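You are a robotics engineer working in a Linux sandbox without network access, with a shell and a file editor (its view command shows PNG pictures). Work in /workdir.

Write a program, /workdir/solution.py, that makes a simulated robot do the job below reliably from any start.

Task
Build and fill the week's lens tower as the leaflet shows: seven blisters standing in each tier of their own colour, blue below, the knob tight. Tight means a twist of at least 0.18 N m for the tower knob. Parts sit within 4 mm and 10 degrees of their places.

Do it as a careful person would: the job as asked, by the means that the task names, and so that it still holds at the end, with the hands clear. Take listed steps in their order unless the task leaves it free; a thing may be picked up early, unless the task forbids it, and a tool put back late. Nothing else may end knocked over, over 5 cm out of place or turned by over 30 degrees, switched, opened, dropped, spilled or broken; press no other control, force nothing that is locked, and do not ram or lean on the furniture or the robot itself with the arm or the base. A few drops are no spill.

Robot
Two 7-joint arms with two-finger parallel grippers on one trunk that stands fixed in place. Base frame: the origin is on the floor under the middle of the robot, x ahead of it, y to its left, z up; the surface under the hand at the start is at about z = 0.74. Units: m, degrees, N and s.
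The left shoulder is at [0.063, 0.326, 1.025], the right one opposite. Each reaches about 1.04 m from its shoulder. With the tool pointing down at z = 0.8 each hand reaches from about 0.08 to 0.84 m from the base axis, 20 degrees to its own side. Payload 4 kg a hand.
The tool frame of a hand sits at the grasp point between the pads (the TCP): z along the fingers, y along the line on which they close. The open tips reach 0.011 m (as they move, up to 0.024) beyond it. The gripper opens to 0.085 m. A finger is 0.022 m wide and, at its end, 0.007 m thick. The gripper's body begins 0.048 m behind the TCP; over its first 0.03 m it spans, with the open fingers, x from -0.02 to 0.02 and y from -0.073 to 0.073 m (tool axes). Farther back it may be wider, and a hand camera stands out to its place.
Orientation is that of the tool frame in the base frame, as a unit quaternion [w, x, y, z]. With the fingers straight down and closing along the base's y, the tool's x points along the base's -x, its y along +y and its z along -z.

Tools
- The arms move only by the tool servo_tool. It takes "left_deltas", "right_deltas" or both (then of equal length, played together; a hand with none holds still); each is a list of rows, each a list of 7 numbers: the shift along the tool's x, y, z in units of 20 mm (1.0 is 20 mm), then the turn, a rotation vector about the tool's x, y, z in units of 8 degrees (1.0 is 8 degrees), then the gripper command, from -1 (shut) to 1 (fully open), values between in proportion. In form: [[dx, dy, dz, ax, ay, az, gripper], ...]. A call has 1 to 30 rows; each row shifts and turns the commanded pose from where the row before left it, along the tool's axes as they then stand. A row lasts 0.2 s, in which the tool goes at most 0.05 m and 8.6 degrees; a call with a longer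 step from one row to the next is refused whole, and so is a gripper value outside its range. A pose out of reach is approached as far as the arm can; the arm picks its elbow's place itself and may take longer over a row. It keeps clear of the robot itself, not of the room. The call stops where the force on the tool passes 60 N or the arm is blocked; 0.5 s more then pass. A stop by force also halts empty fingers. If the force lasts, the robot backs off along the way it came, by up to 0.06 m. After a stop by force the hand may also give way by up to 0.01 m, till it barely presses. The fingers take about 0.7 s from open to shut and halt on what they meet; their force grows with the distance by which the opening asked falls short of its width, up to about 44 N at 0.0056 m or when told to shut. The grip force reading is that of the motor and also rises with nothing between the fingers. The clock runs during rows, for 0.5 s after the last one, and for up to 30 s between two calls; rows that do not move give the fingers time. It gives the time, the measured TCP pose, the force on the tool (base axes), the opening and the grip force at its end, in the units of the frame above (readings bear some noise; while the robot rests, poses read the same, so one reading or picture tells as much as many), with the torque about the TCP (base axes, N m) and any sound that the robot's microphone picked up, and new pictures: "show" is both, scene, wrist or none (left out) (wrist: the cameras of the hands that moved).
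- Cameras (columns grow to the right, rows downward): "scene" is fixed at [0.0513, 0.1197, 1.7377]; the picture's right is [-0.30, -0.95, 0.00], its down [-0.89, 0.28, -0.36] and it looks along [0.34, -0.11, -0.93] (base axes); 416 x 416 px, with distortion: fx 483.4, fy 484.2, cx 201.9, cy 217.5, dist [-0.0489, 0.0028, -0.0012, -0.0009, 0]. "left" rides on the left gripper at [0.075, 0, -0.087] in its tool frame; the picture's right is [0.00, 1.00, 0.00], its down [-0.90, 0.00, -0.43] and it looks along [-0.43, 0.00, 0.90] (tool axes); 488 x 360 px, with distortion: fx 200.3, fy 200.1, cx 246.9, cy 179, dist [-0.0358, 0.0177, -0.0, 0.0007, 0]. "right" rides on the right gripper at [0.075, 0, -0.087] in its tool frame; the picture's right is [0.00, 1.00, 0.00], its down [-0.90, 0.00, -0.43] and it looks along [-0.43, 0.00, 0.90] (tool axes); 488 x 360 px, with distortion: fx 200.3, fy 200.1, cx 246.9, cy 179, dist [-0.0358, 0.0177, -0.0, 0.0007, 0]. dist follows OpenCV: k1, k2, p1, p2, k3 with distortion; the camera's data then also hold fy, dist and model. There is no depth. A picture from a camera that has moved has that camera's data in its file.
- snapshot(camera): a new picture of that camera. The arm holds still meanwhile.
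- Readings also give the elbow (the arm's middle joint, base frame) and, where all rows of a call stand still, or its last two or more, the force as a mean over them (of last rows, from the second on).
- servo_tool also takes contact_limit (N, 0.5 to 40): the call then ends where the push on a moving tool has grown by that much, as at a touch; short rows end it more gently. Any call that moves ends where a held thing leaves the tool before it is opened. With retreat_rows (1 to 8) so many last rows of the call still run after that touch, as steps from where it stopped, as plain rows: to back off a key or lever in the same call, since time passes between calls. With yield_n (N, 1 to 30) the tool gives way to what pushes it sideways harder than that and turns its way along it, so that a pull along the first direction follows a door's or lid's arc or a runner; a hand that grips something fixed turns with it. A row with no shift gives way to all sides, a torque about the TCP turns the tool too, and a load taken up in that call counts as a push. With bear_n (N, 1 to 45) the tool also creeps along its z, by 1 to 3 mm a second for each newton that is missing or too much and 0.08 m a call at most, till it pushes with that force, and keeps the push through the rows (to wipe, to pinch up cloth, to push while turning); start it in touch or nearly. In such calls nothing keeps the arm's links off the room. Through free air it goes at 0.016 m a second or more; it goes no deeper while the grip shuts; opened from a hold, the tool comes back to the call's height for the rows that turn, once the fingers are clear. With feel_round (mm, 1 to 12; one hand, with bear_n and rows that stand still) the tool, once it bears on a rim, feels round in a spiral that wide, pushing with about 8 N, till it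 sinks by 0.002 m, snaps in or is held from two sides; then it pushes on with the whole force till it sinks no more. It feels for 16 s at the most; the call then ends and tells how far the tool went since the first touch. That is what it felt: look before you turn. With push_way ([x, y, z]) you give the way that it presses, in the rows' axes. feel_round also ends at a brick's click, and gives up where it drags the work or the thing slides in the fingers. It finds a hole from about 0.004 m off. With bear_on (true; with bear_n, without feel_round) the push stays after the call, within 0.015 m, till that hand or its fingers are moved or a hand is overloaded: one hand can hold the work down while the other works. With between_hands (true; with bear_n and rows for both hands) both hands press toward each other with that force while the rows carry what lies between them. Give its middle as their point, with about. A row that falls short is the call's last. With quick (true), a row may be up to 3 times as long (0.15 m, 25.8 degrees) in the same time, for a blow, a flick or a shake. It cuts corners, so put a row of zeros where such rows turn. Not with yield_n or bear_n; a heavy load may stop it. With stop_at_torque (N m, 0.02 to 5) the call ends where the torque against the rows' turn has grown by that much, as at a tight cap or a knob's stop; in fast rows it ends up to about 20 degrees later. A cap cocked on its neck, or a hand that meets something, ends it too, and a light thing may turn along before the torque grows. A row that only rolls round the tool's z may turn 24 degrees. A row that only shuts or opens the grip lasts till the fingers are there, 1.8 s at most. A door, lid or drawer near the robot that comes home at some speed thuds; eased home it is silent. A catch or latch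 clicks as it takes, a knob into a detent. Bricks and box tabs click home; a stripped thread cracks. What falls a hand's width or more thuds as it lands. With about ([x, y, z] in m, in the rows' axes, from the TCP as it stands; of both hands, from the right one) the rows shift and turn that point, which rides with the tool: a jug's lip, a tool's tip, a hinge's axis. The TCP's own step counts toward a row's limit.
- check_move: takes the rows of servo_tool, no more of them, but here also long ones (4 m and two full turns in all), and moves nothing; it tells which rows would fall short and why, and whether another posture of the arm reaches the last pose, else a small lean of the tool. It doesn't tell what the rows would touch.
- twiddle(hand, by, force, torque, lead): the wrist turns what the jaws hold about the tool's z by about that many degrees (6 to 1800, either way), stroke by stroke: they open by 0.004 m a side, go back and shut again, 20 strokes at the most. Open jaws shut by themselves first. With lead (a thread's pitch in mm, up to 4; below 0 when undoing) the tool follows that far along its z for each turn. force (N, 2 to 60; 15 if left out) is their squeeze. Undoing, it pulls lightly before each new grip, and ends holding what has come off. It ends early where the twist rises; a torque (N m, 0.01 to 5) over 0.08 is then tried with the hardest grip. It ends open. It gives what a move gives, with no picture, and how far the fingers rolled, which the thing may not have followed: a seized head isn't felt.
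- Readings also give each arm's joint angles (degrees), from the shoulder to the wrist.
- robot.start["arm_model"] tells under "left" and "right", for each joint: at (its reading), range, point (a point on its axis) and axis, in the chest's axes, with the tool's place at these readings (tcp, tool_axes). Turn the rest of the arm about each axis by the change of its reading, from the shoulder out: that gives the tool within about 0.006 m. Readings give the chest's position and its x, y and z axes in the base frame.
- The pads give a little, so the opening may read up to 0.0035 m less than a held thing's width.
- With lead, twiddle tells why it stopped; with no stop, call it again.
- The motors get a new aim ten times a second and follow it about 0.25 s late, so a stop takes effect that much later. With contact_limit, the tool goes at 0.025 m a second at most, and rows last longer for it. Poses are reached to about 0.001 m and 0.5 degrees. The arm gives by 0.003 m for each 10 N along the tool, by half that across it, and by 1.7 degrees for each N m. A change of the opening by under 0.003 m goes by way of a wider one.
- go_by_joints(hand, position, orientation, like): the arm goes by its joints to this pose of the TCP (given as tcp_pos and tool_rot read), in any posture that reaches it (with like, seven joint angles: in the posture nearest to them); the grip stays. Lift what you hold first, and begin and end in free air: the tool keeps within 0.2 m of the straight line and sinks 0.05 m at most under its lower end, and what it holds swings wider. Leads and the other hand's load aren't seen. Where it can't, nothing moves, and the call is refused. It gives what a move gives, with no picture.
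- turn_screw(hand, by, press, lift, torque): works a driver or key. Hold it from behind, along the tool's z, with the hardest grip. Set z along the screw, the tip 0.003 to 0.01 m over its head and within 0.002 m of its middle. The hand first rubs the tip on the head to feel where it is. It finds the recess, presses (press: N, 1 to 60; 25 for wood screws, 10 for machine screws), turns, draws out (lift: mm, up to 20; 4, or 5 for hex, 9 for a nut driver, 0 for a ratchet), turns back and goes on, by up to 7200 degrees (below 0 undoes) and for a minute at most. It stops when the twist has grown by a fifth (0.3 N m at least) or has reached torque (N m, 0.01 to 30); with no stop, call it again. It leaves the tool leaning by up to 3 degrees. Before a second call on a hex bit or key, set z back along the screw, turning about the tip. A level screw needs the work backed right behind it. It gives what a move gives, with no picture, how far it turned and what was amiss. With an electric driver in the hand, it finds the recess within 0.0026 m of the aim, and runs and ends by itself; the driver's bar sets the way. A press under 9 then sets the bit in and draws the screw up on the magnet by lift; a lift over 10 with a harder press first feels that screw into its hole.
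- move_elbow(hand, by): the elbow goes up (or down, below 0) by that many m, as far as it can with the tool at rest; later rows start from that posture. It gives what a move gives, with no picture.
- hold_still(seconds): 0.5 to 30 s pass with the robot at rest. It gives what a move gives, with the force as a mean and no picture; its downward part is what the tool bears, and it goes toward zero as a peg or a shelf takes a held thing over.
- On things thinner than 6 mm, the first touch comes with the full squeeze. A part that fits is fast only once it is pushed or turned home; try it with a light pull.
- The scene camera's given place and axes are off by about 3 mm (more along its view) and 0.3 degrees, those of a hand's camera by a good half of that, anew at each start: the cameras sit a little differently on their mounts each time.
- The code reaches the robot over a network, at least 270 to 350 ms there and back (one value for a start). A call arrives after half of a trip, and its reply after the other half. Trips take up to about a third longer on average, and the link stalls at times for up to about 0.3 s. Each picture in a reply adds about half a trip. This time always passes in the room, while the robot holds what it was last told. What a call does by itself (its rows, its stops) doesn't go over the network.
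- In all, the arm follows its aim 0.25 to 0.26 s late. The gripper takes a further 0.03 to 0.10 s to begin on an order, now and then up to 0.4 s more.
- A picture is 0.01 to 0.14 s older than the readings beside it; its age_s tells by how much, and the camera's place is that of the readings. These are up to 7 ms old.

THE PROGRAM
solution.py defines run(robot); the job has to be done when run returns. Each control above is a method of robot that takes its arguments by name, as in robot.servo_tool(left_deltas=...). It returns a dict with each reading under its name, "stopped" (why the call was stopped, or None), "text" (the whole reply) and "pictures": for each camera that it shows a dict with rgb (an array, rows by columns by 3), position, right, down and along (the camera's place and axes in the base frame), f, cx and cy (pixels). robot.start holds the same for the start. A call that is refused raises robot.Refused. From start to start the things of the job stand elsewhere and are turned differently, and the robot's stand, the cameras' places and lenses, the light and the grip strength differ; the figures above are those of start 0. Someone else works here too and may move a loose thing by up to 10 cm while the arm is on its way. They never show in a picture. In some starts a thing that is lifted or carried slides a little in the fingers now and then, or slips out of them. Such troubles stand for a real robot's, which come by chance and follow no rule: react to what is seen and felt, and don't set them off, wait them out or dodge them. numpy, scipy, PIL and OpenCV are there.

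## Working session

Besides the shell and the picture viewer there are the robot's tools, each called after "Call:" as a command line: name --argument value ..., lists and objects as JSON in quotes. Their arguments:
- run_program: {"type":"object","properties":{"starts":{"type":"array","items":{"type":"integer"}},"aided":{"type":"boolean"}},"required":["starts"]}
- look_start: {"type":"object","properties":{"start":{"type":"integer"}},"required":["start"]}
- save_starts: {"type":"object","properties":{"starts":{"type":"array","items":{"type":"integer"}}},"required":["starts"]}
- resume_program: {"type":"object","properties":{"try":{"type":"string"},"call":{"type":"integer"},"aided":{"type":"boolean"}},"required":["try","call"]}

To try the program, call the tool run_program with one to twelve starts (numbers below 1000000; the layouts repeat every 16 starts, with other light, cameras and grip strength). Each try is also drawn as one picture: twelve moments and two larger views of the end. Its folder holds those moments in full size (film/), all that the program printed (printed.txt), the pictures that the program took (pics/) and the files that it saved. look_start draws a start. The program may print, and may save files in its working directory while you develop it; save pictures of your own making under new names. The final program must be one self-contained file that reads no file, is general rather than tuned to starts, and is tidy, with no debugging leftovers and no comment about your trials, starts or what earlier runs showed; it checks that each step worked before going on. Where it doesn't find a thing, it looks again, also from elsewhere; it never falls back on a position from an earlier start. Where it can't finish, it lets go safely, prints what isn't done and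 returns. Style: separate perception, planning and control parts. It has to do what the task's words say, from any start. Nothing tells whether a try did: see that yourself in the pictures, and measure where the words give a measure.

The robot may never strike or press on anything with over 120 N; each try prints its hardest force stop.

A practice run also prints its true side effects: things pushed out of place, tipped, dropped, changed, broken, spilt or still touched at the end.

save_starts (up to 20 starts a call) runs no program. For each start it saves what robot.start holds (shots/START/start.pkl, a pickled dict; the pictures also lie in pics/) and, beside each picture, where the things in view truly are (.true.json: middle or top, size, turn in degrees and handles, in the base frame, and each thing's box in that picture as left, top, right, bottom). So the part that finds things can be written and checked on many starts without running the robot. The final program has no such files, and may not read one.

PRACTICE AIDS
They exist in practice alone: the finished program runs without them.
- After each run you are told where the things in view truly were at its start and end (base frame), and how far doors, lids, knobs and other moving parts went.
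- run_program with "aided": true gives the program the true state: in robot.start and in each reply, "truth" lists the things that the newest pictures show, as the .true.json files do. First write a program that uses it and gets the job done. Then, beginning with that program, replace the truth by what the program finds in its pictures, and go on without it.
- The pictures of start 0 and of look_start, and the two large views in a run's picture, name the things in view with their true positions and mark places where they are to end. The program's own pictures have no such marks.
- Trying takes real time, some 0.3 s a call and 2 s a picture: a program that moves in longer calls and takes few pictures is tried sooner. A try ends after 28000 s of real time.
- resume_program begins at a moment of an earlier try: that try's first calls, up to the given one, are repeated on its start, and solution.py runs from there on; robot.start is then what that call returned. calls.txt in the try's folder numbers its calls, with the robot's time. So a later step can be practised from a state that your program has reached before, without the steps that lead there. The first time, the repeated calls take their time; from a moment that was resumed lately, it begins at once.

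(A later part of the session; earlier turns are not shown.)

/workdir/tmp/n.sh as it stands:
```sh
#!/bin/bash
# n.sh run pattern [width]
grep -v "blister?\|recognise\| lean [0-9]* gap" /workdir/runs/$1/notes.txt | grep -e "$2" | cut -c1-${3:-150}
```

Call:
run_program --starts '[0,1,2,3,4,5,6,7]' --aided true

```text
start 0: the program ran to its end; ended at 380 s after 156 calls; force stops 0; side effects: none; picture: runs/025_start0/film.png
truly, at the start (base frame, m): tower foot middle [0.471, 0.05, 0.829], turned -90.0 degrees; blue tier middle [0.494, 0.257, 0.765], turned -38.0 degrees; spacer ring middle [0.247, 0.346, 0.761], turned 165.0 degrees; blue lens blister middle [0.376, 0.165, 0.775], turned 0.0 degrees; blue lens blister middle [0.376, 0.217, 0.775], turned 0.0 degrees; blue lens blister middle [0.376, 0.269, 0.775], turned 0.0 degrees; blue lens blister middle [0.376, 0.321, 0.775], turned 0.0 degrees; blue lens blister middle [0.296, 0.191, 0.775], turned 0.0 degrees; blue lens blister middle [0.296, 0.243, 0.775], turned 0.0 degrees; blue lens blister middle [0.296, 0.295, 0.775], turned 0.0 degrees; purple tier middle [0.496, -0.118, 0.765], turned -90.0 degrees; spacer ring middle [0.314, -0.308, 0.753], turned -132.0 degrees; purple lens blister middle [0.376, -0.065, 0.775], turned -180.0 degrees; purple lens blister middle [0.376, -0.117, 0.775], turned -180.0 degrees; purple lens blister middle [0.376, -0.169, 0.775], turned -180.0 degrees; purple lens blister middle [0.376, -0.221, 0.775], turned -180.0 degrees
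truly, at the end (base frame, m): tower foot middle [0.471, 0.05, 0.829], turned -90.0 degrees; blue tier middle [0.494, 0.257, 0.765], turned -38.0 degrees; spacer ring middle [0.247, 0.346, 0.761], turned 165.0 degrees; blue lens blister middle [0.376, 0.165, 0.775], turned 0.0 degrees; blue lens blister middle [0.376, 0.217, 0.775], turned 0.0 degrees; blue lens blister middle [0.376, 0.269, 0.775], turned 0.0 degrees; blue lens blister middle [0.376, 0.321, 0.775], turned 0.0 degrees; blue lens blister middle [0.296, 0.191, 0.775], turned 0.0 degrees; blue lens blister middle [0.296, 0.243, 0.775], turned 0.0 degrees; blue lens blister middle [0.296, 0.295, 0.775], turned 0.0 degrees; purple tier middle [0.496, -0.118, 0.765], turned -90.0 degrees; spacer ring middle [0.314, -0.308, 0.753], turned -132.0 degrees; purple lens blister middle [0.376, -0.065, 0.775], turned -180.0 degrees; purple lens blister middle [0.376, -0.117, 0.775], turned -180.0 degrees; purple lens blister middle [0.376, -0.169, 0.775], turned -180.0 degrees; purple lens blister middle [0.376, -0.221, 0.775], turned -180.0 degrees
The tower is built and filled, and the knob is tight.

start 1: the program ran to its end; ended at 770 s after 263 calls; force stops 0; side effects: none; picture: runs/025_start1/film.png
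truly, at the start (base frame, m): tower foot middle [0.471, 0.05, 0.829], turned -90.0 degrees; blue tier middle [0.496, 0.218, 0.765], turned -90.0 degrees; spacer ring middle [0.531, 0.33, 0.761], turned -90.0 degrees; blue lens blister middle [0.376, 0.165, 0.775], turned 0.0 degrees; blue lens blister middle [0.376, 0.217, 0.775], turned 0.0 degrees; blue lens blister middle [0.376, 0.269, 0.775], turned 0.0 degrees; blue lens blister middle [0.376, 0.321, 0.775], turned 0.0 degrees; blue lens blister middle [0.296, 0.191, 0.775], turned 0.0 degrees; blue lens blister middle [0.296, 0.243, 0.775], turned 0.0 degrees; blue lens blister middle [0.296, 0.295, 0.775], turned 0.0 degrees; purple tier middle [0.474, -0.131, 0.765], turned -95.0 degrees; spacer ring middle [0.473, -0.261, 0.761], turned -20.0 degrees; purple lens blister middle [0.376, -0.065, 0.775], turned 180.0 degrees; purple lens blister middle [0.376, -0.117, 0.775], turned 180.0 degrees; purple lens blister middle [0.376, -0.169, 0.775], turned 180.0 degrees; purple lens blister middle [0.376, -0.221, 0.775], turned 180.0 degrees
truly, at the end (base frame, m): tower foot middle [0.471, 0.05, 0.829], turned -90.0 degrees; blue tier middle [0.496, 0.218, 0.765], turned -90.0 degrees; spacer ring middle [0.531, 0.33, 0.761], turned -90.0 degrees; blue lens blister middle [0.376, 0.165, 0.775], turned 0.0 degrees; blue lens blister middle [0.376, 0.217, 0.775], turned 0.0 degrees; blue lens blister middle [0.376, 0.269, 0.775], turned 0.0 degrees; blue lens blister middle [0.376, 0.321, 0.775], turned 0.0 degrees; blue lens blister middle [0.296, 0.191, 0.775], turned 0.0 degrees; blue lens blister middle [0.296, 0.243, 0.775], turned 0.0 degrees; blue lens blister middle [0.296, 0.295, 0.775], turned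 0.0 degrees; purple tier middle [0.474, -0.131, 0.765], turned -95.0 degrees; spacer ring middle [0.473, -0.261, 0.761], turned -21.0 degrees; purple lens blister middle [0.376, -0.065, 0.775], turned 180.0 degrees; purple lens blister middle [0.376, -0.117, 0.775], turned 180.0 degrees; purple lens blister middle [0.376, -0.169, 0.775], turned 180.0 degrees; purple lens blister middle [0.376, -0.221, 0.775], turned 180.0 degrees
the knob is nowhere to be seen
 call
    if _S['n'] > _CAP[0] or _tm.time() - _T0 > _CAP[1]: raise RuntimeError('dev cap')
                                                        ^^^^^^^^^^^^^^^^^^^^^^^^^^^^^
RuntimeError: dev cap

start 2: the program ran to its end; ended at 195 s after 89 calls; force stops 0; side effects: none; picture: runs/025_start2/film.png
truly, at the start (base frame, m): tower foot middle [0.531, 0.0, 0.829], turned -90.0 degrees; blue tier middle [0.567, 0.184, 0.765], turned 94.0 degrees; spacer ring middle [0.59, 0.28, 0.761], turned -90.0 degrees; blue lens blister middle [0.435, 0.115, 0.775], turned 0.0 degrees; blue lens blister middle [0.435, 0.167, 0.775], turned 0.0 degrees; blue lens blister middle [0.435, 0.219, 0.775], turned 0.0 degrees; blue lens blister middle [0.435, 0.271, 0.775], turned 0.0 degrees; blue lens blister middle [0.355, 0.141, 0.775], turned 0.0 degrees; blue lens blister middle [0.355, 0.193, 0.775], turned 0.0 degrees; blue lens blister middle [0.355, 0.245, 0.775], turned 0.0 degrees; purple tier middle [0.596, -0.36, 0.762], turned -107.0 degrees; spacer ring middle [0.399, -0.333, 0.757], turned 56.0 degrees; purple lens blister middle [0.436, -0.115, 0.775], turned -180.0 degrees; purple lens blister middle [0.436, -0.167, 0.775], turned -180.0 degrees; purple lens blister middle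 [0.436, -0.219, 0.775], turned -180.0 degrees; purple lens blister middle [0.436, -0.271, 0.775], turned -180.0 degrees
truly, at the end (base frame, m): tower foot middle [0.531, 0.0, 0.829], turned -90.0 degrees; blue tier middle [0.567, 0.184, 0.765], turned 94.0 degrees; spacer ring middle [0.59, 0.28, 0.761], turned -90.0 degrees; blue lens blister middle [0.435, 0.115, 0.775], turned 0.0 degrees; blue lens blister middle [0.435, 0.167, 0.775], turned 0.0 degrees; blue lens blister middle [0.435, 0.219, 0.775], turned 0.0 degrees; blue lens blister middle [0.435, 0.271, 0.775], turned 0.0 degrees; blue lens blister middle [0.355, 0.141, 0.775], turned 0.0 degrees; blue lens blister middle [0.355, 0.193, 0.775], turned 0.0 degrees; blue lens blister middle [0.355, 0.245, 0.775], turned 0.0 degrees; purple tier middle [0.596, -0.36, 0.762], turned -107.0 degrees; spacer ring middle [0.399, -0.333, 0.757], turned 56.0 degrees; purple lens blister middle [0.436, -0.115, 0.775], turned -180.0 degrees; purple lens blister middle [0.436, -0.167, 0.775], turned -180.0 degrees; purple lens blister middle [0.436, -0.219, 0.775], turned -180.0 degrees; purple lens blister middle [0.436, -0.271, 0.775], turned -180.0 degrees
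there is no room to grip the lid
there is no room to grip the lid
The tower is built and filled, and the knob is tight.

start 3: the program ran to its end; ended at 377 s after 157 calls; force stops 0; side effects: none; picture: runs/025_start3/film.png
truly, at the start (base frame, m): tower foot middle [0.471, 0.0, 0.829], turned -90.0 degrees; blue tier middle [0.518, 0.165, 0.765], turned 83.0 degrees; spacer ring middle [0.462, 0.297, 0.761], turned -177.0 degrees; blue lens blister middle [0.376, 0.115, 0.775], turned 0.0 degrees; blue lens blister middle [0.376, 0.167, 0.775], turned 0.0 degrees; blue lens blister middle [0.376, 0.219, 0.775], turned 0.0 degrees; blue lens blister middle [0.376, 0.271, 0.775], turned 0.0 degrees; blue lens blister middle [0.296, 0.141, 0.775], turned 0.0 degrees; blue lens blister middle [0.296, 0.193, 0.775], turned 0.0 degrees; blue lens blister middle [0.296, 0.245, 0.775], turned 0.0 degrees; purple tier middle [0.496, -0.168, 0.765], turned -90.0 degrees; spacer ring middle [0.25, -0.307, 0.761], turned 158.0 degrees; purple lens blister middle [0.376, -0.115, 0.775], turned -180.0 degrees; purple lens blister middle [0.376, -0.167, 0.775], turned -180.0 degrees; purple lens blister middle [0.376, -0.219, 0.775], turned -180.0 degrees; purple lens blister middle [0.376, -0.271, 0.775], turned -180.0 degrees
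truly, at the end (base frame, m): tower foot middle [0.471, 0.0, 0.829], turned -90.0 degrees; blue tier middle [0.539, 0.189, 0.765], turned 158.0 degrees; spacer ring middle [0.462, 0.297, 0.761], turned -177.0 degrees; blue lens blister middle [0.376, 0.115, 0.775], turned 0.0 degrees; blue lens blister middle [0.376, 0.167, 0.775], turned 0.0 degrees; blue lens blister middle [0.376, 0.219, 0.775], turned 0.0 degrees; blue lens blister middle [0.376, 0.271, 0.775], turned 0.0 degrees; blue lens blister middle [0.296, 0.141, 0.775], turned 0.0 degrees; blue lens blister middle [0.296, 0.193, 0.775], turned 0.0 degrees; blue lens blister middle [0.296, 0.245, 0.775], turned 0.0 degrees; purple tier middle [0.496, -0.168, 0.765], turned -90.0 degrees; spacer ring middle [0.25, -0.307, 0.761], turned 158.0 degrees; purple lens blister middle [0.376, -0.115, 0.775], turned -180.0 degrees; purple lens blister middle [0.376, -0.167, 0.775], turned -180.0 degrees; purple lens blister middle [0.376, -0.219, 0.775], turned -180.0 degrees; purple lens blister middle [0.376, -0.271, 0.775], turned -180.0 degrees
The tower is built and filled, and the knob is tight.

start 4: the program ran to its end; ended at 766 s after 265 calls; force stops 0; side effects: none; picture: runs/025_start4/film.png
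truly, at the start (base frame, m): tower foot middle [0.471, 0.05, 0.829], turned -90.0 degrees; blue tier middle [0.496, 0.218, 0.765], turned -90.0 degrees; spacer ring middle [0.557, 0.332, 0.761], turned -113.0 degrees; blue lens blister middle [0.376, 0.165, 0.775], turned 0.0 degrees; blue lens blister middle [0.376, 0.217, 0.775], turned 0.0 degrees; blue lens blister middle [0.376, 0.269, 0.775], turned 0.0 degrees; blue lens blister middle [0.376, 0.321, 0.775], turned 0.0 degrees; blue lens blister middle [0.296, 0.191, 0.775], turned 0.0 degrees; blue lens blister middle [0.296, 0.243, 0.775], turned 0.0 degrees; blue lens blister middle [0.296, 0.295, 0.775], turned 0.0 degrees; purple tier middle [0.496, -0.118, 0.765], turned -90.0 degrees; spacer ring middle [0.276, -0.282, 0.757], turned -147.0 degrees; purple lens blister middle [0.376, -0.065, 0.775], turned -180.0 degrees; purple lens blister middle [0.376, -0.117, 0.775], turned -180.0 degrees; purple lens blister middle [0.376, -0.169, 0.775], turned -180.0 degrees; purple lens blister middle [0.376, -0.221, 0.775], turned -180.0 degrees
truly, at the end (base frame, m): tower foot middle [0.471, 0.05, 0.829], turned -90.0 degrees; blue tier middle [0.496, 0.218, 0.765], turned -90.0 degrees; spacer ring middle [0.557, 0.332, 0.761], turned -113.0 degrees; blue lens blister middle [0.376, 0.165, 0.775], turned 0.0 degrees; blue lens blister middle [0.376, 0.217, 0.775], turned 0.0 degrees; blue lens blister middle [0.376, 0.269, 0.775], turned 0.0 degrees; blue lens blister middle [0.376, 0.321, 0.775], turned 0.0 degrees; blue lens blister middle [0.296, 0.191, 0.775], turned 0.0 degrees; blue lens blister middle [0.296, 0.243, 0.775], turned 0.0 degrees; blue lens blister middle [0.296, 0.295, 0.775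], turned 0.0 degrees; spacer ring middle [0.276, -0.282, 0.757], turned -147.0 degrees; purple lens blister middle [0.376, -0.065, 0.775], turned -180.0 degrees; purple lens blister middle [0.376, -0.169, 0.775], turned -180.0 degrees; purple lens blister middle [0.376, -0.221, 0.775], turned -180.0 degrees; purple lens blister middle [0.296, -0.091, 0.775], turned -180.0 degrees; purple lens blister middle [0.296, -0.143, 0.775], turned -180.0 degrees
the knob is nowhere to be seen
 call
    if _S['n'] > _CAP[0] or _tm.time() - _T0 > _CAP[1]: raise RuntimeError('dev cap')
                                                        ^^^^^^^^^^^^^^^^^^^^^^^^^^^^^
RuntimeError: dev cap

start 5: the program ran to its end; ended at 427 s after 184 calls; force stops 0; side effects: none; picture: runs/025_start5/film.png
truly, at the start (base frame, m): tower foot middle [0.521, 0.0, 0.829], turned -90.0 degrees; blue tier middle [0.546, 0.168, 0.765], turned -90.0 degrees; spacer ring middle [0.51, 0.279, 0.761], turned -122.0 degrees; blue lens blister middle [0.426, 0.115, 0.775], turned 0.0 degrees; blue lens blister middle [0.426, 0.167, 0.775], turned 0.0 degrees; blue lens blister middle [0.426, 0.219, 0.775], turned 0.0 degrees; blue lens blister middle [0.426, 0.271, 0.775], turned 0.0 degrees; blue lens blister middle [0.346, 0.141, 0.775], turned 0.0 degrees; blue lens blister middle [0.346, 0.193, 0.775], turned 0.0 degrees; blue lens blister middle [0.346, 0.245, 0.775], turned 0.0 degrees; purple tier middle [0.548, -0.25, 0.765], turned -90.0 degrees; spacer ring middle [0.423, -0.35, 0.753], turned -97.0 degrees; purple lens blister middle [0.426, -0.115, 0.775], turned -180.0 degrees; purple lens blister middle [0.426, -0.167, 0.775], turned -180.0 degrees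; purple lens blister middle [0.426, -0.219, 0.775], turned -180.0 degrees; purple lens blister middle [0.426, -0.271, 0.775], turned -180.0 degrees
truly, at the end (base frame, m): tower foot middle [0.526, -0.006, 0.829], turned -93.0 degrees; blue tier middle [0.546, 0.168, 0.765], turned -90.0 degrees; spacer ring middle [0.316, 0.07, 0.761], turned -139.0 degrees; blue lens blister middle [0.426, 0.115, 0.775], turned 0.0 degrees; blue lens blister middle [0.426, 0.167, 0.775], turned 0.0 degrees; blue lens blister middle [0.426, 0.219, 0.775], turned 0.0 degrees; blue lens blister middle [0.426, 0.271, 0.775], turned 0.0 degrees; blue lens blister middle [0.346, 0.141, 0.775], turned 0.0 degrees; blue lens blister middle [0.346, 0.193, 0.775], turned 0.0 degrees; blue lens blister middle [0.346, 0.245, 0.775], turned 0.0 degrees; purple tier middle [0.548, -0.25, 0.765], turned -90.0 degrees; spacer ring middle [0.423, -0.35, 0.753], turned -97.0 degrees; purple lens blister middle [0.426, -0.115, 0.775], turned -180.0 degrees; purple lens blister middle [0.426, -0.167, 0.775], turned -180.0 degrees; purple lens blister middle [0.426, -0.271, 0.775], turned -180.0 degrees; purple lens blister middle [0.346, -0.141, 0.775], turned -180.0 degrees
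The tower is built and filled, and the knob is tight.

start 6: the program ran to its end; ended at 758 s after 309 calls; force stops 0; side effects: week lid on the floor; picture: runs/025_start6/film.png
truly, at the start (base frame, m): tower foot middle [0.471, 0.05, 0.829], turned -90.0 degrees; blue tier middle [0.496, 0.267, 0.765], turned -74.0 degrees; spacer ring middle [0.305, 0.331, 0.761], turned 19.0 degrees; blue lens blister middle [0.376, 0.165, 0.775], turned 0.0 degrees; blue lens blister middle [0.376, 0.217, 0.775], turned 0.0 degrees; blue lens blister middle [0.376, 0.269, 0.775], turned 0.0 degrees; blue lens blister middle [0.376, 0.321, 0.775], turned 0.0 degrees; blue lens blister middle [0.296, 0.191, 0.775], turned 0.0 degrees; blue lens blister middle [0.296, 0.243, 0.775], turned 0.0 degrees; blue lens blister middle [0.296, 0.295, 0.775], turned 0.0 degrees; purple tier middle [0.496, -0.118, 0.765], turned -90.0 degrees; spacer ring middle [0.56, -0.264, 0.761], turned 96.0 degrees; purple lens blister middle [0.376, -0.065, 0.775], turned 180.0 degrees; purple lens blister middle [0.376, -0.117, 0.775], turned 180.0 degrees; purple lens blister middle [0.376, -0.169, 0.775], turned 180.0 degrees; purple lens blister middle [0.376, -0.221, 0.775], turned 180.0 degrees
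truly, at the end (base frame, m): tower foot middle [0.471, 0.05, 0.829], turned -90.0 degrees; blue tier middle [0.496, 0.267, 0.765], turned -74.0 degrees; spacer ring middle [0.305, 0.331, 0.761], turned 19.0 degrees; blue lens blister middle [0.376, 0.165, 0.775], turned 0.0 degrees; blue lens blister middle [0.376, 0.217, 0.775], turned 0.0 degrees; blue lens blister middle [0.376, 0.269, 0.775], turned 0.0 degrees; blue lens blister middle [0.376, 0.321, 0.775], turned 0.0 degrees; blue lens blister middle [0.296, 0.191, 0.775], turned 0.0 degrees; blue lens blister middle [0.296, 0.243, 0.775], turned 0.0 degrees; blue lens blister middle [0.296, 0.295, 0.775], turned 0.0 degrees; purple tier middle [0.496, -0.118, 0.765], turned -90.0 degrees; spacer ring middle [0.56, -0.264, 0.761], turned 96.0 degrees; purple lens blister middle [0.376, -0.065, 0.775], turned -180.0 degrees; purple lens blister middle [0.376, -0.117, 0.775], turned -180.0 degrees; purple lens blister middle [0.296, -0.143, 0.775], turned -180.0 degrees; purple lens blister middle [0.296, -0.195, 0.775], turned -180.0 degrees
the lid is nowhere to be seen
The tower is built and filled, and the knob is tight.

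start 7: the program ran to its end; ended at 265 s after 118 calls; force stops 0; side effects: none; picture: runs/025_start7/film.png
truly, at the start (base frame, m): tower foot middle [0.471, 0.05, 0.829], turned -90.0 degrees; blue tier middle [0.511, 0.227, 0.765], turned -70.0 degrees; spacer ring middle [0.484, 0.343, 0.761], turned 141.0 degrees; blue lens blister middle [0.376, 0.165, 0.775], turned 0.0 degrees; blue lens blister middle [0.376, 0.217, 0.775], turned 0.0 degrees; blue lens blister middle [0.376, 0.269, 0.775], turned 0.0 degrees; blue lens blister middle [0.376, 0.321, 0.775], turned 0.0 degrees; blue lens blister middle [0.296, 0.191, 0.775], turned 0.0 degrees; blue lens blister middle [0.296, 0.243, 0.775], turned 0.0 degrees; blue lens blister middle [0.296, 0.295, 0.775], turned 0.0 degrees; purple tier middle [0.496, -0.118, 0.765], turned -90.0 degrees; spacer ring middle [0.268, -0.282, 0.757], turned -19.0 degrees; purple lens blister middle [0.376, -0.065, 0.775], turned 180.0 degrees; purple lens blister middle [0.376, -0.117, 0.775], turned 180.0 degrees; purple lens blister middle [0.376, -0.169, 0.775], turned 180.0 degrees; purple lens blister middle [0.376, -0.221, 0.775], turned 180.0 degrees
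truly, at the end (base frame, m): tower foot middle [0.471, 0.05, 0.829], turned -90.0 degrees; blue tier middle [0.511, 0.227, 0.765], turned -70.0 degrees; spacer ring middle [0.484, 0.343, 0.761], turned 141.0 degrees; blue lens blister middle [0.376, 0.165, 0.775], turned 0.0 degrees; blue lens blister middle [0.376, 0.217, 0.775], turned 0.0 degrees; blue lens blister middle [0.376, 0.269, 0.775], turned 0.0 degrees; blue lens blister middle [0.376, 0.321, 0.775], turned 0.0 degrees; blue lens blister middle [0.296, 0.191, 0.775], turned 0.0 degrees; blue lens blister middle [0.296, 0.243, 0.775], turned 0.0 degrees; blue lens blister middle [0.296, 0.295, 0.775], turned 0.0 degrees; purple tier middle [0.496, -0.118, 0.765], turned -90.0 degrees; spacer ring middle [0.268, -0.282, 0.757], turned -19.0 degrees; purple lens blister middle [0.376, -0.065, 0.775], turned 180.0 degrees; purple lens blister middle [0.376, -0.117, 0.775], turned 180.0 degrees; purple lens blister middle [0.376, -0.169, 0.775], turned 180.0 degrees; purple lens blister middle [0.376, -0.221, 0.775], turned 180.0 degrees
Stopped: no foot is in sight. Not done: stock, a, b.
```

```bash
cd /workdir; for s in 0 1 3 5 6 ; do echo == $s; tmp/n.sh 025_start$s "TOPPLED\|FETCHED\|PRINT\|find again\|TRUE lies\|put down\|touched\|REFUSED\|closed\|grip \|SOUND\|stopped" 150 | head -34; done
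```

```text
== 0
[54 112 p14 w3] grip knob right rank 0 w 32 lean 45 (555.4 -268.9 777.9 y-75.0 t135.0)
[58 120 p14 w3] closed 31.5 [ 0.4 -0.2  0.1] [-0.3  0.2  0.5]
[63 133 p14 w4] put down knob False (535.4 -253.0 763.7 y-120.0 t90.0) True [ 1.7  0.9 -0.4] [ 0.2 -0.3  0. ]
[65 136 p14 w4] TOPPLED knob
[74 155 p17 w5] find again knob [ 540. -245.  763.] 3 ('(546.3 -235.8 763.5 y60.3 t90.3)', False)
[77 174 p17 w5] grip knob right rank 0 w 32 lean 45 (531.1 -261.6 773.4 y-119.8 t134.7)
[83 184 p17 w5] closed 31.6 [-0.3 -0.2 -0.3] [ 0.7 -0.4 -0.4]
[84 186 p17 w5] FETCHED knob
[89 201 p18 w5] put down knob True (495.0 -245.0 748.0 y30.0 t0.0) True [0.8 0.9 0.8] [0.2 0.2 0.5]
[103 247 p21 w6] find again knob [ 495. -245.  763.] 3 ('(495.3 -244.2 748.0 y0.0 t0.0)', True)
[109 258 p23 w7] grip knob right rank 0 w 32 lean 45 (508.9 -249.5 781.1 y-29.3 t123.1)
[113 267 p23 w7] closed 31.0 [ 0.1  1.  -0.9] [-0.7  0.4  0.5]
[118 281 p23 w7] put down knob False (442.0 -249.6 763.7 y-150.0 t90.0) True [ 0.9  1.3 -0.2] [-0.6  0.7  0.3]
[120 285 p23 w7] TOPPLED knob
[129 306 p26 w8] find again knob [ 450. -245.  763.] 3 ('(434.8 -251.9 763.8 y-144.5 t93.2)', False)
[132 325 p26 w8] grip knob right rank 0 w 32 lean 45 (458.9 -233.3 772.1 y36.3 t131.6)
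[136 333 p26 w8] closed 32.1 [0.7 1.6 2.7] [-0.1  0.5  1.1]
[137 335 p26 w8] FETCHED knob
[142 351 p27 w8] put down knob True (540.0 -245.0 748.0 y-120.0 t0.0) True [-0.4  0.7  0.4] [-0.2 -1.1  0.5]
[153 372 p30 w9] find again knob [ 540. -245.  763.] 3 ('(539.4 -244.0 748.0 y-0.0 t0.0)', True)
[156 380 p30 w9] PRINT The tower is built and filled, and the knob is tight.
== 1
[52 101 p14 w3] grip knob right rank 0 w 32 lean 45 (360.7 -294.5 767.1 y-77.4 t108.6)
[56 110 p14 w3] closed 31.7 [ 0.1 -1.3  0.4] [-0.1  0.1 -0.1]
[61 124 p14 w4] put down knob False (285.0 -44.3 763.7 y-90.0 t90.0) True [1.  1.5 0.9] [-0.4 -0.5  0.7]
[63 127 p14 w4] TOPPLED knob
[73 149 p17 w5] find again knob [285. -35. 763.] 3 None
[82 181 p20 w6] find again knob [285. -35. 763.] 3 None
[91 211 p23 w7] find again knob [ 330. -140.  763.] 3 None
[102 249 p26 w8] find again knob [330. 140. 763.] 3 None
[113 289 p29 w8] find again knob [ 520. -140.  763.] 3 None
[125 329 p32 w9] find again knob [520. 140. 763.] 3 None
[136 369 p35 w10] find again knob [ 330. -380.  763.] 3 None
[148 408 p38 w11] find again knob [ 680. -140.  763.] 3 None
[157 428 p41 w11] find again knob [ 520. -380.  763.] 3 None
[169 468 p44 w12] find again knob [330. 380. 763.] 3 None
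[178 500 p47 w13] find again knob [680. 140. 763.] 3 None
[187 530 p50 w14] find again knob [520. 380. 763.] 3 None
[198 568 p53 w14] find again knob [ 680. -380.  763.] 3 None
[209 597 p56 w15] find again knob [680. 380. 763.] 3 None
[209 597 p56 w15] PRINT the knob is nowhere to be seen
[221 636 p59 w16] find again knob [285. -35. 763.] 3 None
[230 671 p62 w17] find again knob [285. -35. 763.] 3 None
[239 696 p65 w17] find again knob [ 330. -140.  763.] 3 None
[250 729 p68 w18] find again knob [330. 140. 763.] 3 ('(284.8 417.7 747.4 y-0.4 t31.1)', True)
[260 751 p71 w18] find again knob [284.1 422.5 763. ] 3 None
== 3
[54 105 p15 w3] grip blue tier left rank 0 w 34 lean 45 (518.0 176.3 793.7 y-90.8 t135.0)
[57 112 p15 w4] closed 32.9 [-0.1  0.  -0.6] [0.8 0.6 0.8]
[62 125 p15 w4] put down blue tier False (518.3 234.4 809.6 y73.6 t104.0) True [-0.9  0.4  0.3] [0.2 0.6 0.4]
[64 128 p15 w4] TOPPLED blue tier
[73 148 p18 w5]    TRUE lies [498. 230. 807.] yaw 148.0 tilt 90 err [-0.7  1.9  0.6]
[73 148 p18 w5] find again blue tier [510. 220. 763.] 3 ('(506.3 246.4 807.6 y58.1 t89.9)', False)
[76 169 p18 w5] grip blue tier left rank 0 w 34 lean 34 (480.9 207.0 815.0 y-121.9 t123.8)
[81 179 p18 w5] closed 32.8 [-0.2  0.2  2.1] [-0.4 -0.7 -0.4]
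[82 181 p18 w5] FETCHED blue tier
[87 194 p19 w6] put down blue tier True (540.0 190.0 748.0 y60.0 t0.0) True [0.2 1.2 0.7] [-0.8 -0.5 -0.1]
[101 235 p22 w7]    TRUE lies [541. 189. 765.] yaw 46.0 tilt 0 err [-0.5  1.1  0.1]
[101 235 p22 w7] find again blue tier [540. 190. 763.] 3 ('(540.5 190.1 748.0 y7.8 t0.0)', True)
[107 246 p24 w7] grip blue tier left rank 0 w 34 lean 45 (531.5 186.3 793.7 y22.8 t135.0)
[112 256 p24 w7] closed 32.7 [ 0.3 -0.6  1.9] [0.2 0.3 0.6]
[117 268 p24 w7] put down blue tier False (531.7 175.6 809.6 y63.7 t104.0) True [1.2 0.1 0.6] [-0.5  0.5  0. ]
[119 271 p24 w7] TOPPLED blue tier
[128 290 p27 w8]    TRUE lies [537. 177. 807.] yaw 148.0 tilt 90 err [-0.4  1.7  0.5]
[128 290 p27 w8] find again blue tier [540. 190. 763.] 3 ('(527.7 164.2 807.5 y58.3 t90.0)', False)
[131 312 p27 w8] grip blue tier left rank 0 w 34 lean 34 (552.9 203.8 814.9 y58.3 t123.8)
[137 322 p27 w9] closed 32.7 [-0.7  0.   0. ] [-0.2  0.   0. ]
[138 325 p27 w9] FETCHED blue tier
[143 341 p28 w9] put down blue tier True (540.0 190.0 748.0 y120.0 t0.0) True [-0.8  0.5  0.6] [ 0.2 -0.1 -1.1]
[154 365 p31 w9]    TRUE lies [539. 189. 765.] yaw 158.0 tilt 0 err [-0.7  1.   0.1]
[154 365 p31 w9] find again blue tier [540. 190. 763.] 3 ('(538.3 190.0 748.0 y16.0 t0.0)', True)
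[157 377 p31 w10] PRINT The tower is built and filled, and the knob is tight.
== 5
[60 114 p17 w4]    TRUE lies [467. 206. 761.] yaw -123.0 tilt 0 err [ 0.7 -0.5  0. ]
[60 114 p17 w4] find again spacer [510.9 279.5 763. ] 3 ('(467.7 205.5 748.0 y0.0 t0.0)', True)
[66 126 p19 w4] grip spacer left rank 0 w 31 lean 45 (477.8 208.5 785.4 y15.0 t135.0)
[70 134 p19 w4] closed 29.9 [0.5 0.4 0. ] [0.1 0.9 0.2]
[75 146 p19 w4] put down spacer False (486.5 111.3 763.2 y60.0 t90.0) True [-0.8  0.5  1.8] [0.2 1.5 1.7]
[77 150 p19 w4] TOPPLED spacer
[86 169 p22 w5]    TRUE lies [483.  97. 763.] yaw -31.0 tilt 90 err [ 1.4 -0.1  0.7]
[86 169 p22 w5] find again spacer [480. 100. 763.] 3 ('(477.9 85.6 763.5 y-119.9 t89.3)', False)
[89 188 p22 w6] grip spacer left rank 0 w 31 lean 45 (496.2 118.1 774.0 y59.7 t135.6)
[92 195 p22 w6] closed 30.6 [-0.1 -0.2 -0.5] [-0.9  0.4  0.4]
[93 197 p22 w6] FETCHED spacer
[98 212 p23 w6] put down spacer True (420.0 40.0 748.0 y-90.0 t0.0) True [-0.2  0.6  1. ] [ 0.   0.4 -0.1]
[109 233 p26 w7]    TRUE lies [419.  42. 761.] yaw 45.0 tilt 180 err [ 0.6 -1.   0. ]
[109 233 p26 w7] find again spacer [420.  40. 763.] 3 ('(419.6 41.0 748.0 y-0.0 t0.0)', True)
[115 244 p28 w7] grip spacer left rank 0 w 31 lean 45 (419.6 30.5 785.4 y-90.0 t135.0)
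[119 252 p28 w7] closed 30.3 [-0.5  0.8 -0.4] [ 0.4  0.1 -0.6]
[124 267 p28 w7] put down spacer False (308.5 81.3 763.2 y-105.0 t90.0) True [ 0.6 -0.7  0.6] [-0.4  0.1  0.3]
[126 270 p28 w7] TOPPLED spacer
[136 292 p31 w8]    TRUE lies [316.  71. 763.] yaw -150.0 tilt 90 err [1.6 0.1 0.5]
[136 292 p31 w8] find again spacer [315.  70. 763.] 3 ('(324.1 59.8 763.5 y147.4 t90.0)', False)
[138 307 p31 w8] grip spacer left rank 2 w 31 lean 90 (320.3 72.6 780.8 y120.1 t170.0)
[142 315 p31 w8] closed 30.6 [ 0.1 -0.4 -0.4] [-0.3  0.2 -0.1]
[147 327 p31 w9] put down spacer False (433.0 40.0 763.3 y-180.0 t90.0) True [-0.8 -0.5  0.9] [ 0.5  0.9 -0.4]
[158 351 p34 w9]    TRUE lies [419.  43. 763.] yaw -90.0 tilt 90 err [ 0.8 -1.   0.3]
[158 351 p34 w9] find again spacer [420.  40. 763.] 3 ('(432.8 41.8 763.2 y-0.9 t89.7)', False)
[160 366 p34 w9] grip spacer left rank 0 w 31 lean 45 (395.4 41.9 773.5 y179.0 t135.2)
[164 374 p34 w10] closed 30.7 [-0.4 -1.3  2.7] [-0.  -0.7  0.5]
[165 376 p34 w10] FETCHED spacer
[170 391 p35 w10] put down spacer True (315.0 70.0 748.0 y-0.0 t0.0) True [ 1.  -1.2  1.4] [-0.2 -0.9  0.6]
[181 415 p38 w10]    TRUE lies [316.  70. 761.] yaw -139.0 tilt 0 err [ 1.  -0.6  0. ]
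[181 415 p38 w10] find again spacer [315.  70. 763.] 3 ('(317.0 69.4 748.0 y-0.0 t0.0)', True)
[184 427 p38 w11] PRINT The tower is built and filled, and the knob is tight.
== 6
[51 97 p14 w3] grip lid left rank 0 w 30 lean 45 (299.8 41.8 778.0 y60.0 t135.0)
[54 103 p14 w3] closed 31.2 [0.6 0.2 0.2] [ 0.1 -0.5  0.2]
[59 114 p14 w3] put down lid False (281.1 48.3 805.2 y82.7 t104.0) True [-0.  -0.3  0.7] [0.5 0.6 0. ]
[61 117 p14 w3] TOPPLED lid
[70 136 p17 w4] find again lid [285.  55. 763.] 3 ('(317.9 86.0 764.8 y115.0 t180.0)', False)
[74 157 p17 w5] grip lid left rank 2 w 4 lean 115 (263.6 48.0 775.7 y125.0 t115.0)
[81 168 p17 w5] closed 6.5 [1.2 0.1 2.4] [0.1 2.  0.1]
[86 180 p17 w5] put down lid False (287.8 59.9 789.3 y-16.0 t45.0) True [-0.1 -0.   3.4] [-0.3 -0.6  0.2]
[98 205 p20 w6] find again lid [285.  55. 763.] 3 ('(295.5 74.2 748.0 y0.0 t0.0)', True)
[104 221 p22 w6] grip lid left rank 0 w 30 lean 34 (302.2 78.3 779.2 y-150.0 t146.0)
[108 229 p22 w6] closed 0.0 [ 0.5 -0.2  0.4] [0.1 0.2 0. ]
[119 248 p25 w7] find again lid [295.5  74.5 763. ] 3 ('(333.1 13.1 748.0 y-0.0 t0.0)', True)
[125 264 p27 w7] grip lid left rank 0 w 30 lean 34 (326.4 9.0 779.2 y30.0 t146.0)
[128 270 p27 w7] closed 31.9 [ 0.5  0.2 -0.4] [-0.4 -0.4  0.3]
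[129 272 p27 w7] FETCHED lid
[134 282 p28 w8] put down lid True (285.0 55.0 748.0 y30.0 t0.0) True [ 0.7 -0.   0.4] [-0.1 -0.3  0.6]
[145 302 p31 w8] find again lid [285.  55. 763.] 3 ('(286.1 54.8 748.0 y0.0 t0.0)', True)
[152 318 p33 w8] grip lid left rank 0 w 30 lean 45 (280.8 45.9 778.0 y60.0 t135.0)
[155 324 p33 w9] closed 32.0 [ 0.6 -0.2  0.4] [-0.3  0.1  0.9]
[162 342 p33 w9] put down lid False (291.7 58.9 805.2 y-127.3 t104.0) True [-0.8  1.2  0.9] [ 1.1 -0.3 -0.7]
[164 345 p33 w9] TOPPLED lid
[173 364 p36 w10] find again lid [285.  55. 763.] 3 None
[182 395 p39 w10] find again lid [285.  55. 763.] 3 None
[191 425 p42 w11] find again lid [330. 140. 763.] 3 None
[202 461 p45 w12] find again lid [ 330. -140.  763.] 3 None
[213 499 p48 w13] find again lid [520. 140. 763.] 3 None
[225 537 p51 w14] find again lid [ 520. -140.  763.] 3 None
[237 568 p54 w14] find again lid [330. 380. 763.] 3 None
[246 593 p57 w15] find again lid [520. 380. 763.] 3 None
[255 620 p60 w15] find again lid [680. 140. 763.] 3 None
[266 644 p63 w16] find again lid [ 330. -380.  763.] 3 None
[274 671 p65 w17] find again lid [ 680. -140.  763.] 2 None
[283 690 p68 w17] find again lid [ 520. -380.  763.] 3 None
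[294 715 p71 w18] find again lid [680. 380. 763.] 3 None
```

```bash
cd /workdir; grep -v "blister?" runs/025_start7/notes.txt | head -40 | cut -c1-160
```

```text
[19 24 p4 w1] recognise Foot 2 score 0.65 share 0.93 (466.8 48.9 748.0 y-0.0 t0.0)
[19 24 p4 w1] recognise Tier 2 score 0.80 share 0.84 (495.2 -117.3 740.0 y25.8 t0.0)
[19 24 p4 w1] recognise Tier 2 score 0.82 share 1.00 (506.1 225.8 748.0 y45.6 t0.0)
[31 46 p8 w1] mount right [ 1.  -0.8  0.5] [-0.2 -0.1 -0. ] [1. 1. 1. 1.] (496.1 -117.8 742.9 y25.8 t0.0)
[54 126 p15 w4] mount left [ 0.9  1.6 -0.3] [-0.3  0.1  0. ] [1. 1. 1. 1.] (509.7 227.7 748.3 y45.6 t0.0)
[54 126 p15 w4] recognise Foot 2 score 0.65 share 0.44 (470.3 47.7 748.0 y-0.0 t0.0)
[59 142 p16 w5] recognise Foot 2 score 0.65 share 0.44 (470.3 47.7 748.0 y-0.0 t0.0)
[64 148 p17 w5] recognise Foot 2 score 0.65 share 0.44 (470.3 47.7 748.0 y-0.0 t0.0)
[69 156 p18 w5] recognise Foot 2 score 0.65 share 0.44 (470.3 47.7 748.0 y-0.0 t0.0)
[74 164 p19 w5] recognise Foot 2 score 0.65 share 0.44 (470.3 47.7 748.0 y-0.0 t0.0)
[79 174 p20 w6] recognise Foot 2 score 0.65 share 0.44 (470.3 47.7 748.0 y-0.0 t0.0)
[84 183 p21 w6] recognise Foot 2 score 0.65 share 0.44 (470.3 47.7 748.0 y-0.0 t0.0)
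[89 193 p22 w6] recognise Foot 2 score 0.65 share 0.44 (470.3 47.7 748.0 y-0.0 t0.0)
[94 203 p23 w6] recognise Foot 2 score 0.65 share 0.44 (470.3 47.7 748.0 y-0.0 t0.0)
[99 213 p24 w6] recognise Foot 2 score 0.65 share 0.44 (470.3 47.7 748.0 y-0.0 t0.0)
[104 224 p25 w7] recognise Foot 2 score 0.65 share 0.44 (470.3 47.7 748.0 y-0.0 t0.0)
[110 240 p26 w7] recognise Foot 2 score 0.66 share 0.45 (470.4 47.9 748.0 y-0.0 t0.0)
[115 255 p27 w7] recognise Foot 2 score 0.66 share 0.45 (470.4 47.9 748.0 y-0.0 t0.0)
[115 255 p27 w7] PRINT Stopped: no foot is in sight. Not done: stock, a, b.
[118 264 p27 w7] end cpu 102
```

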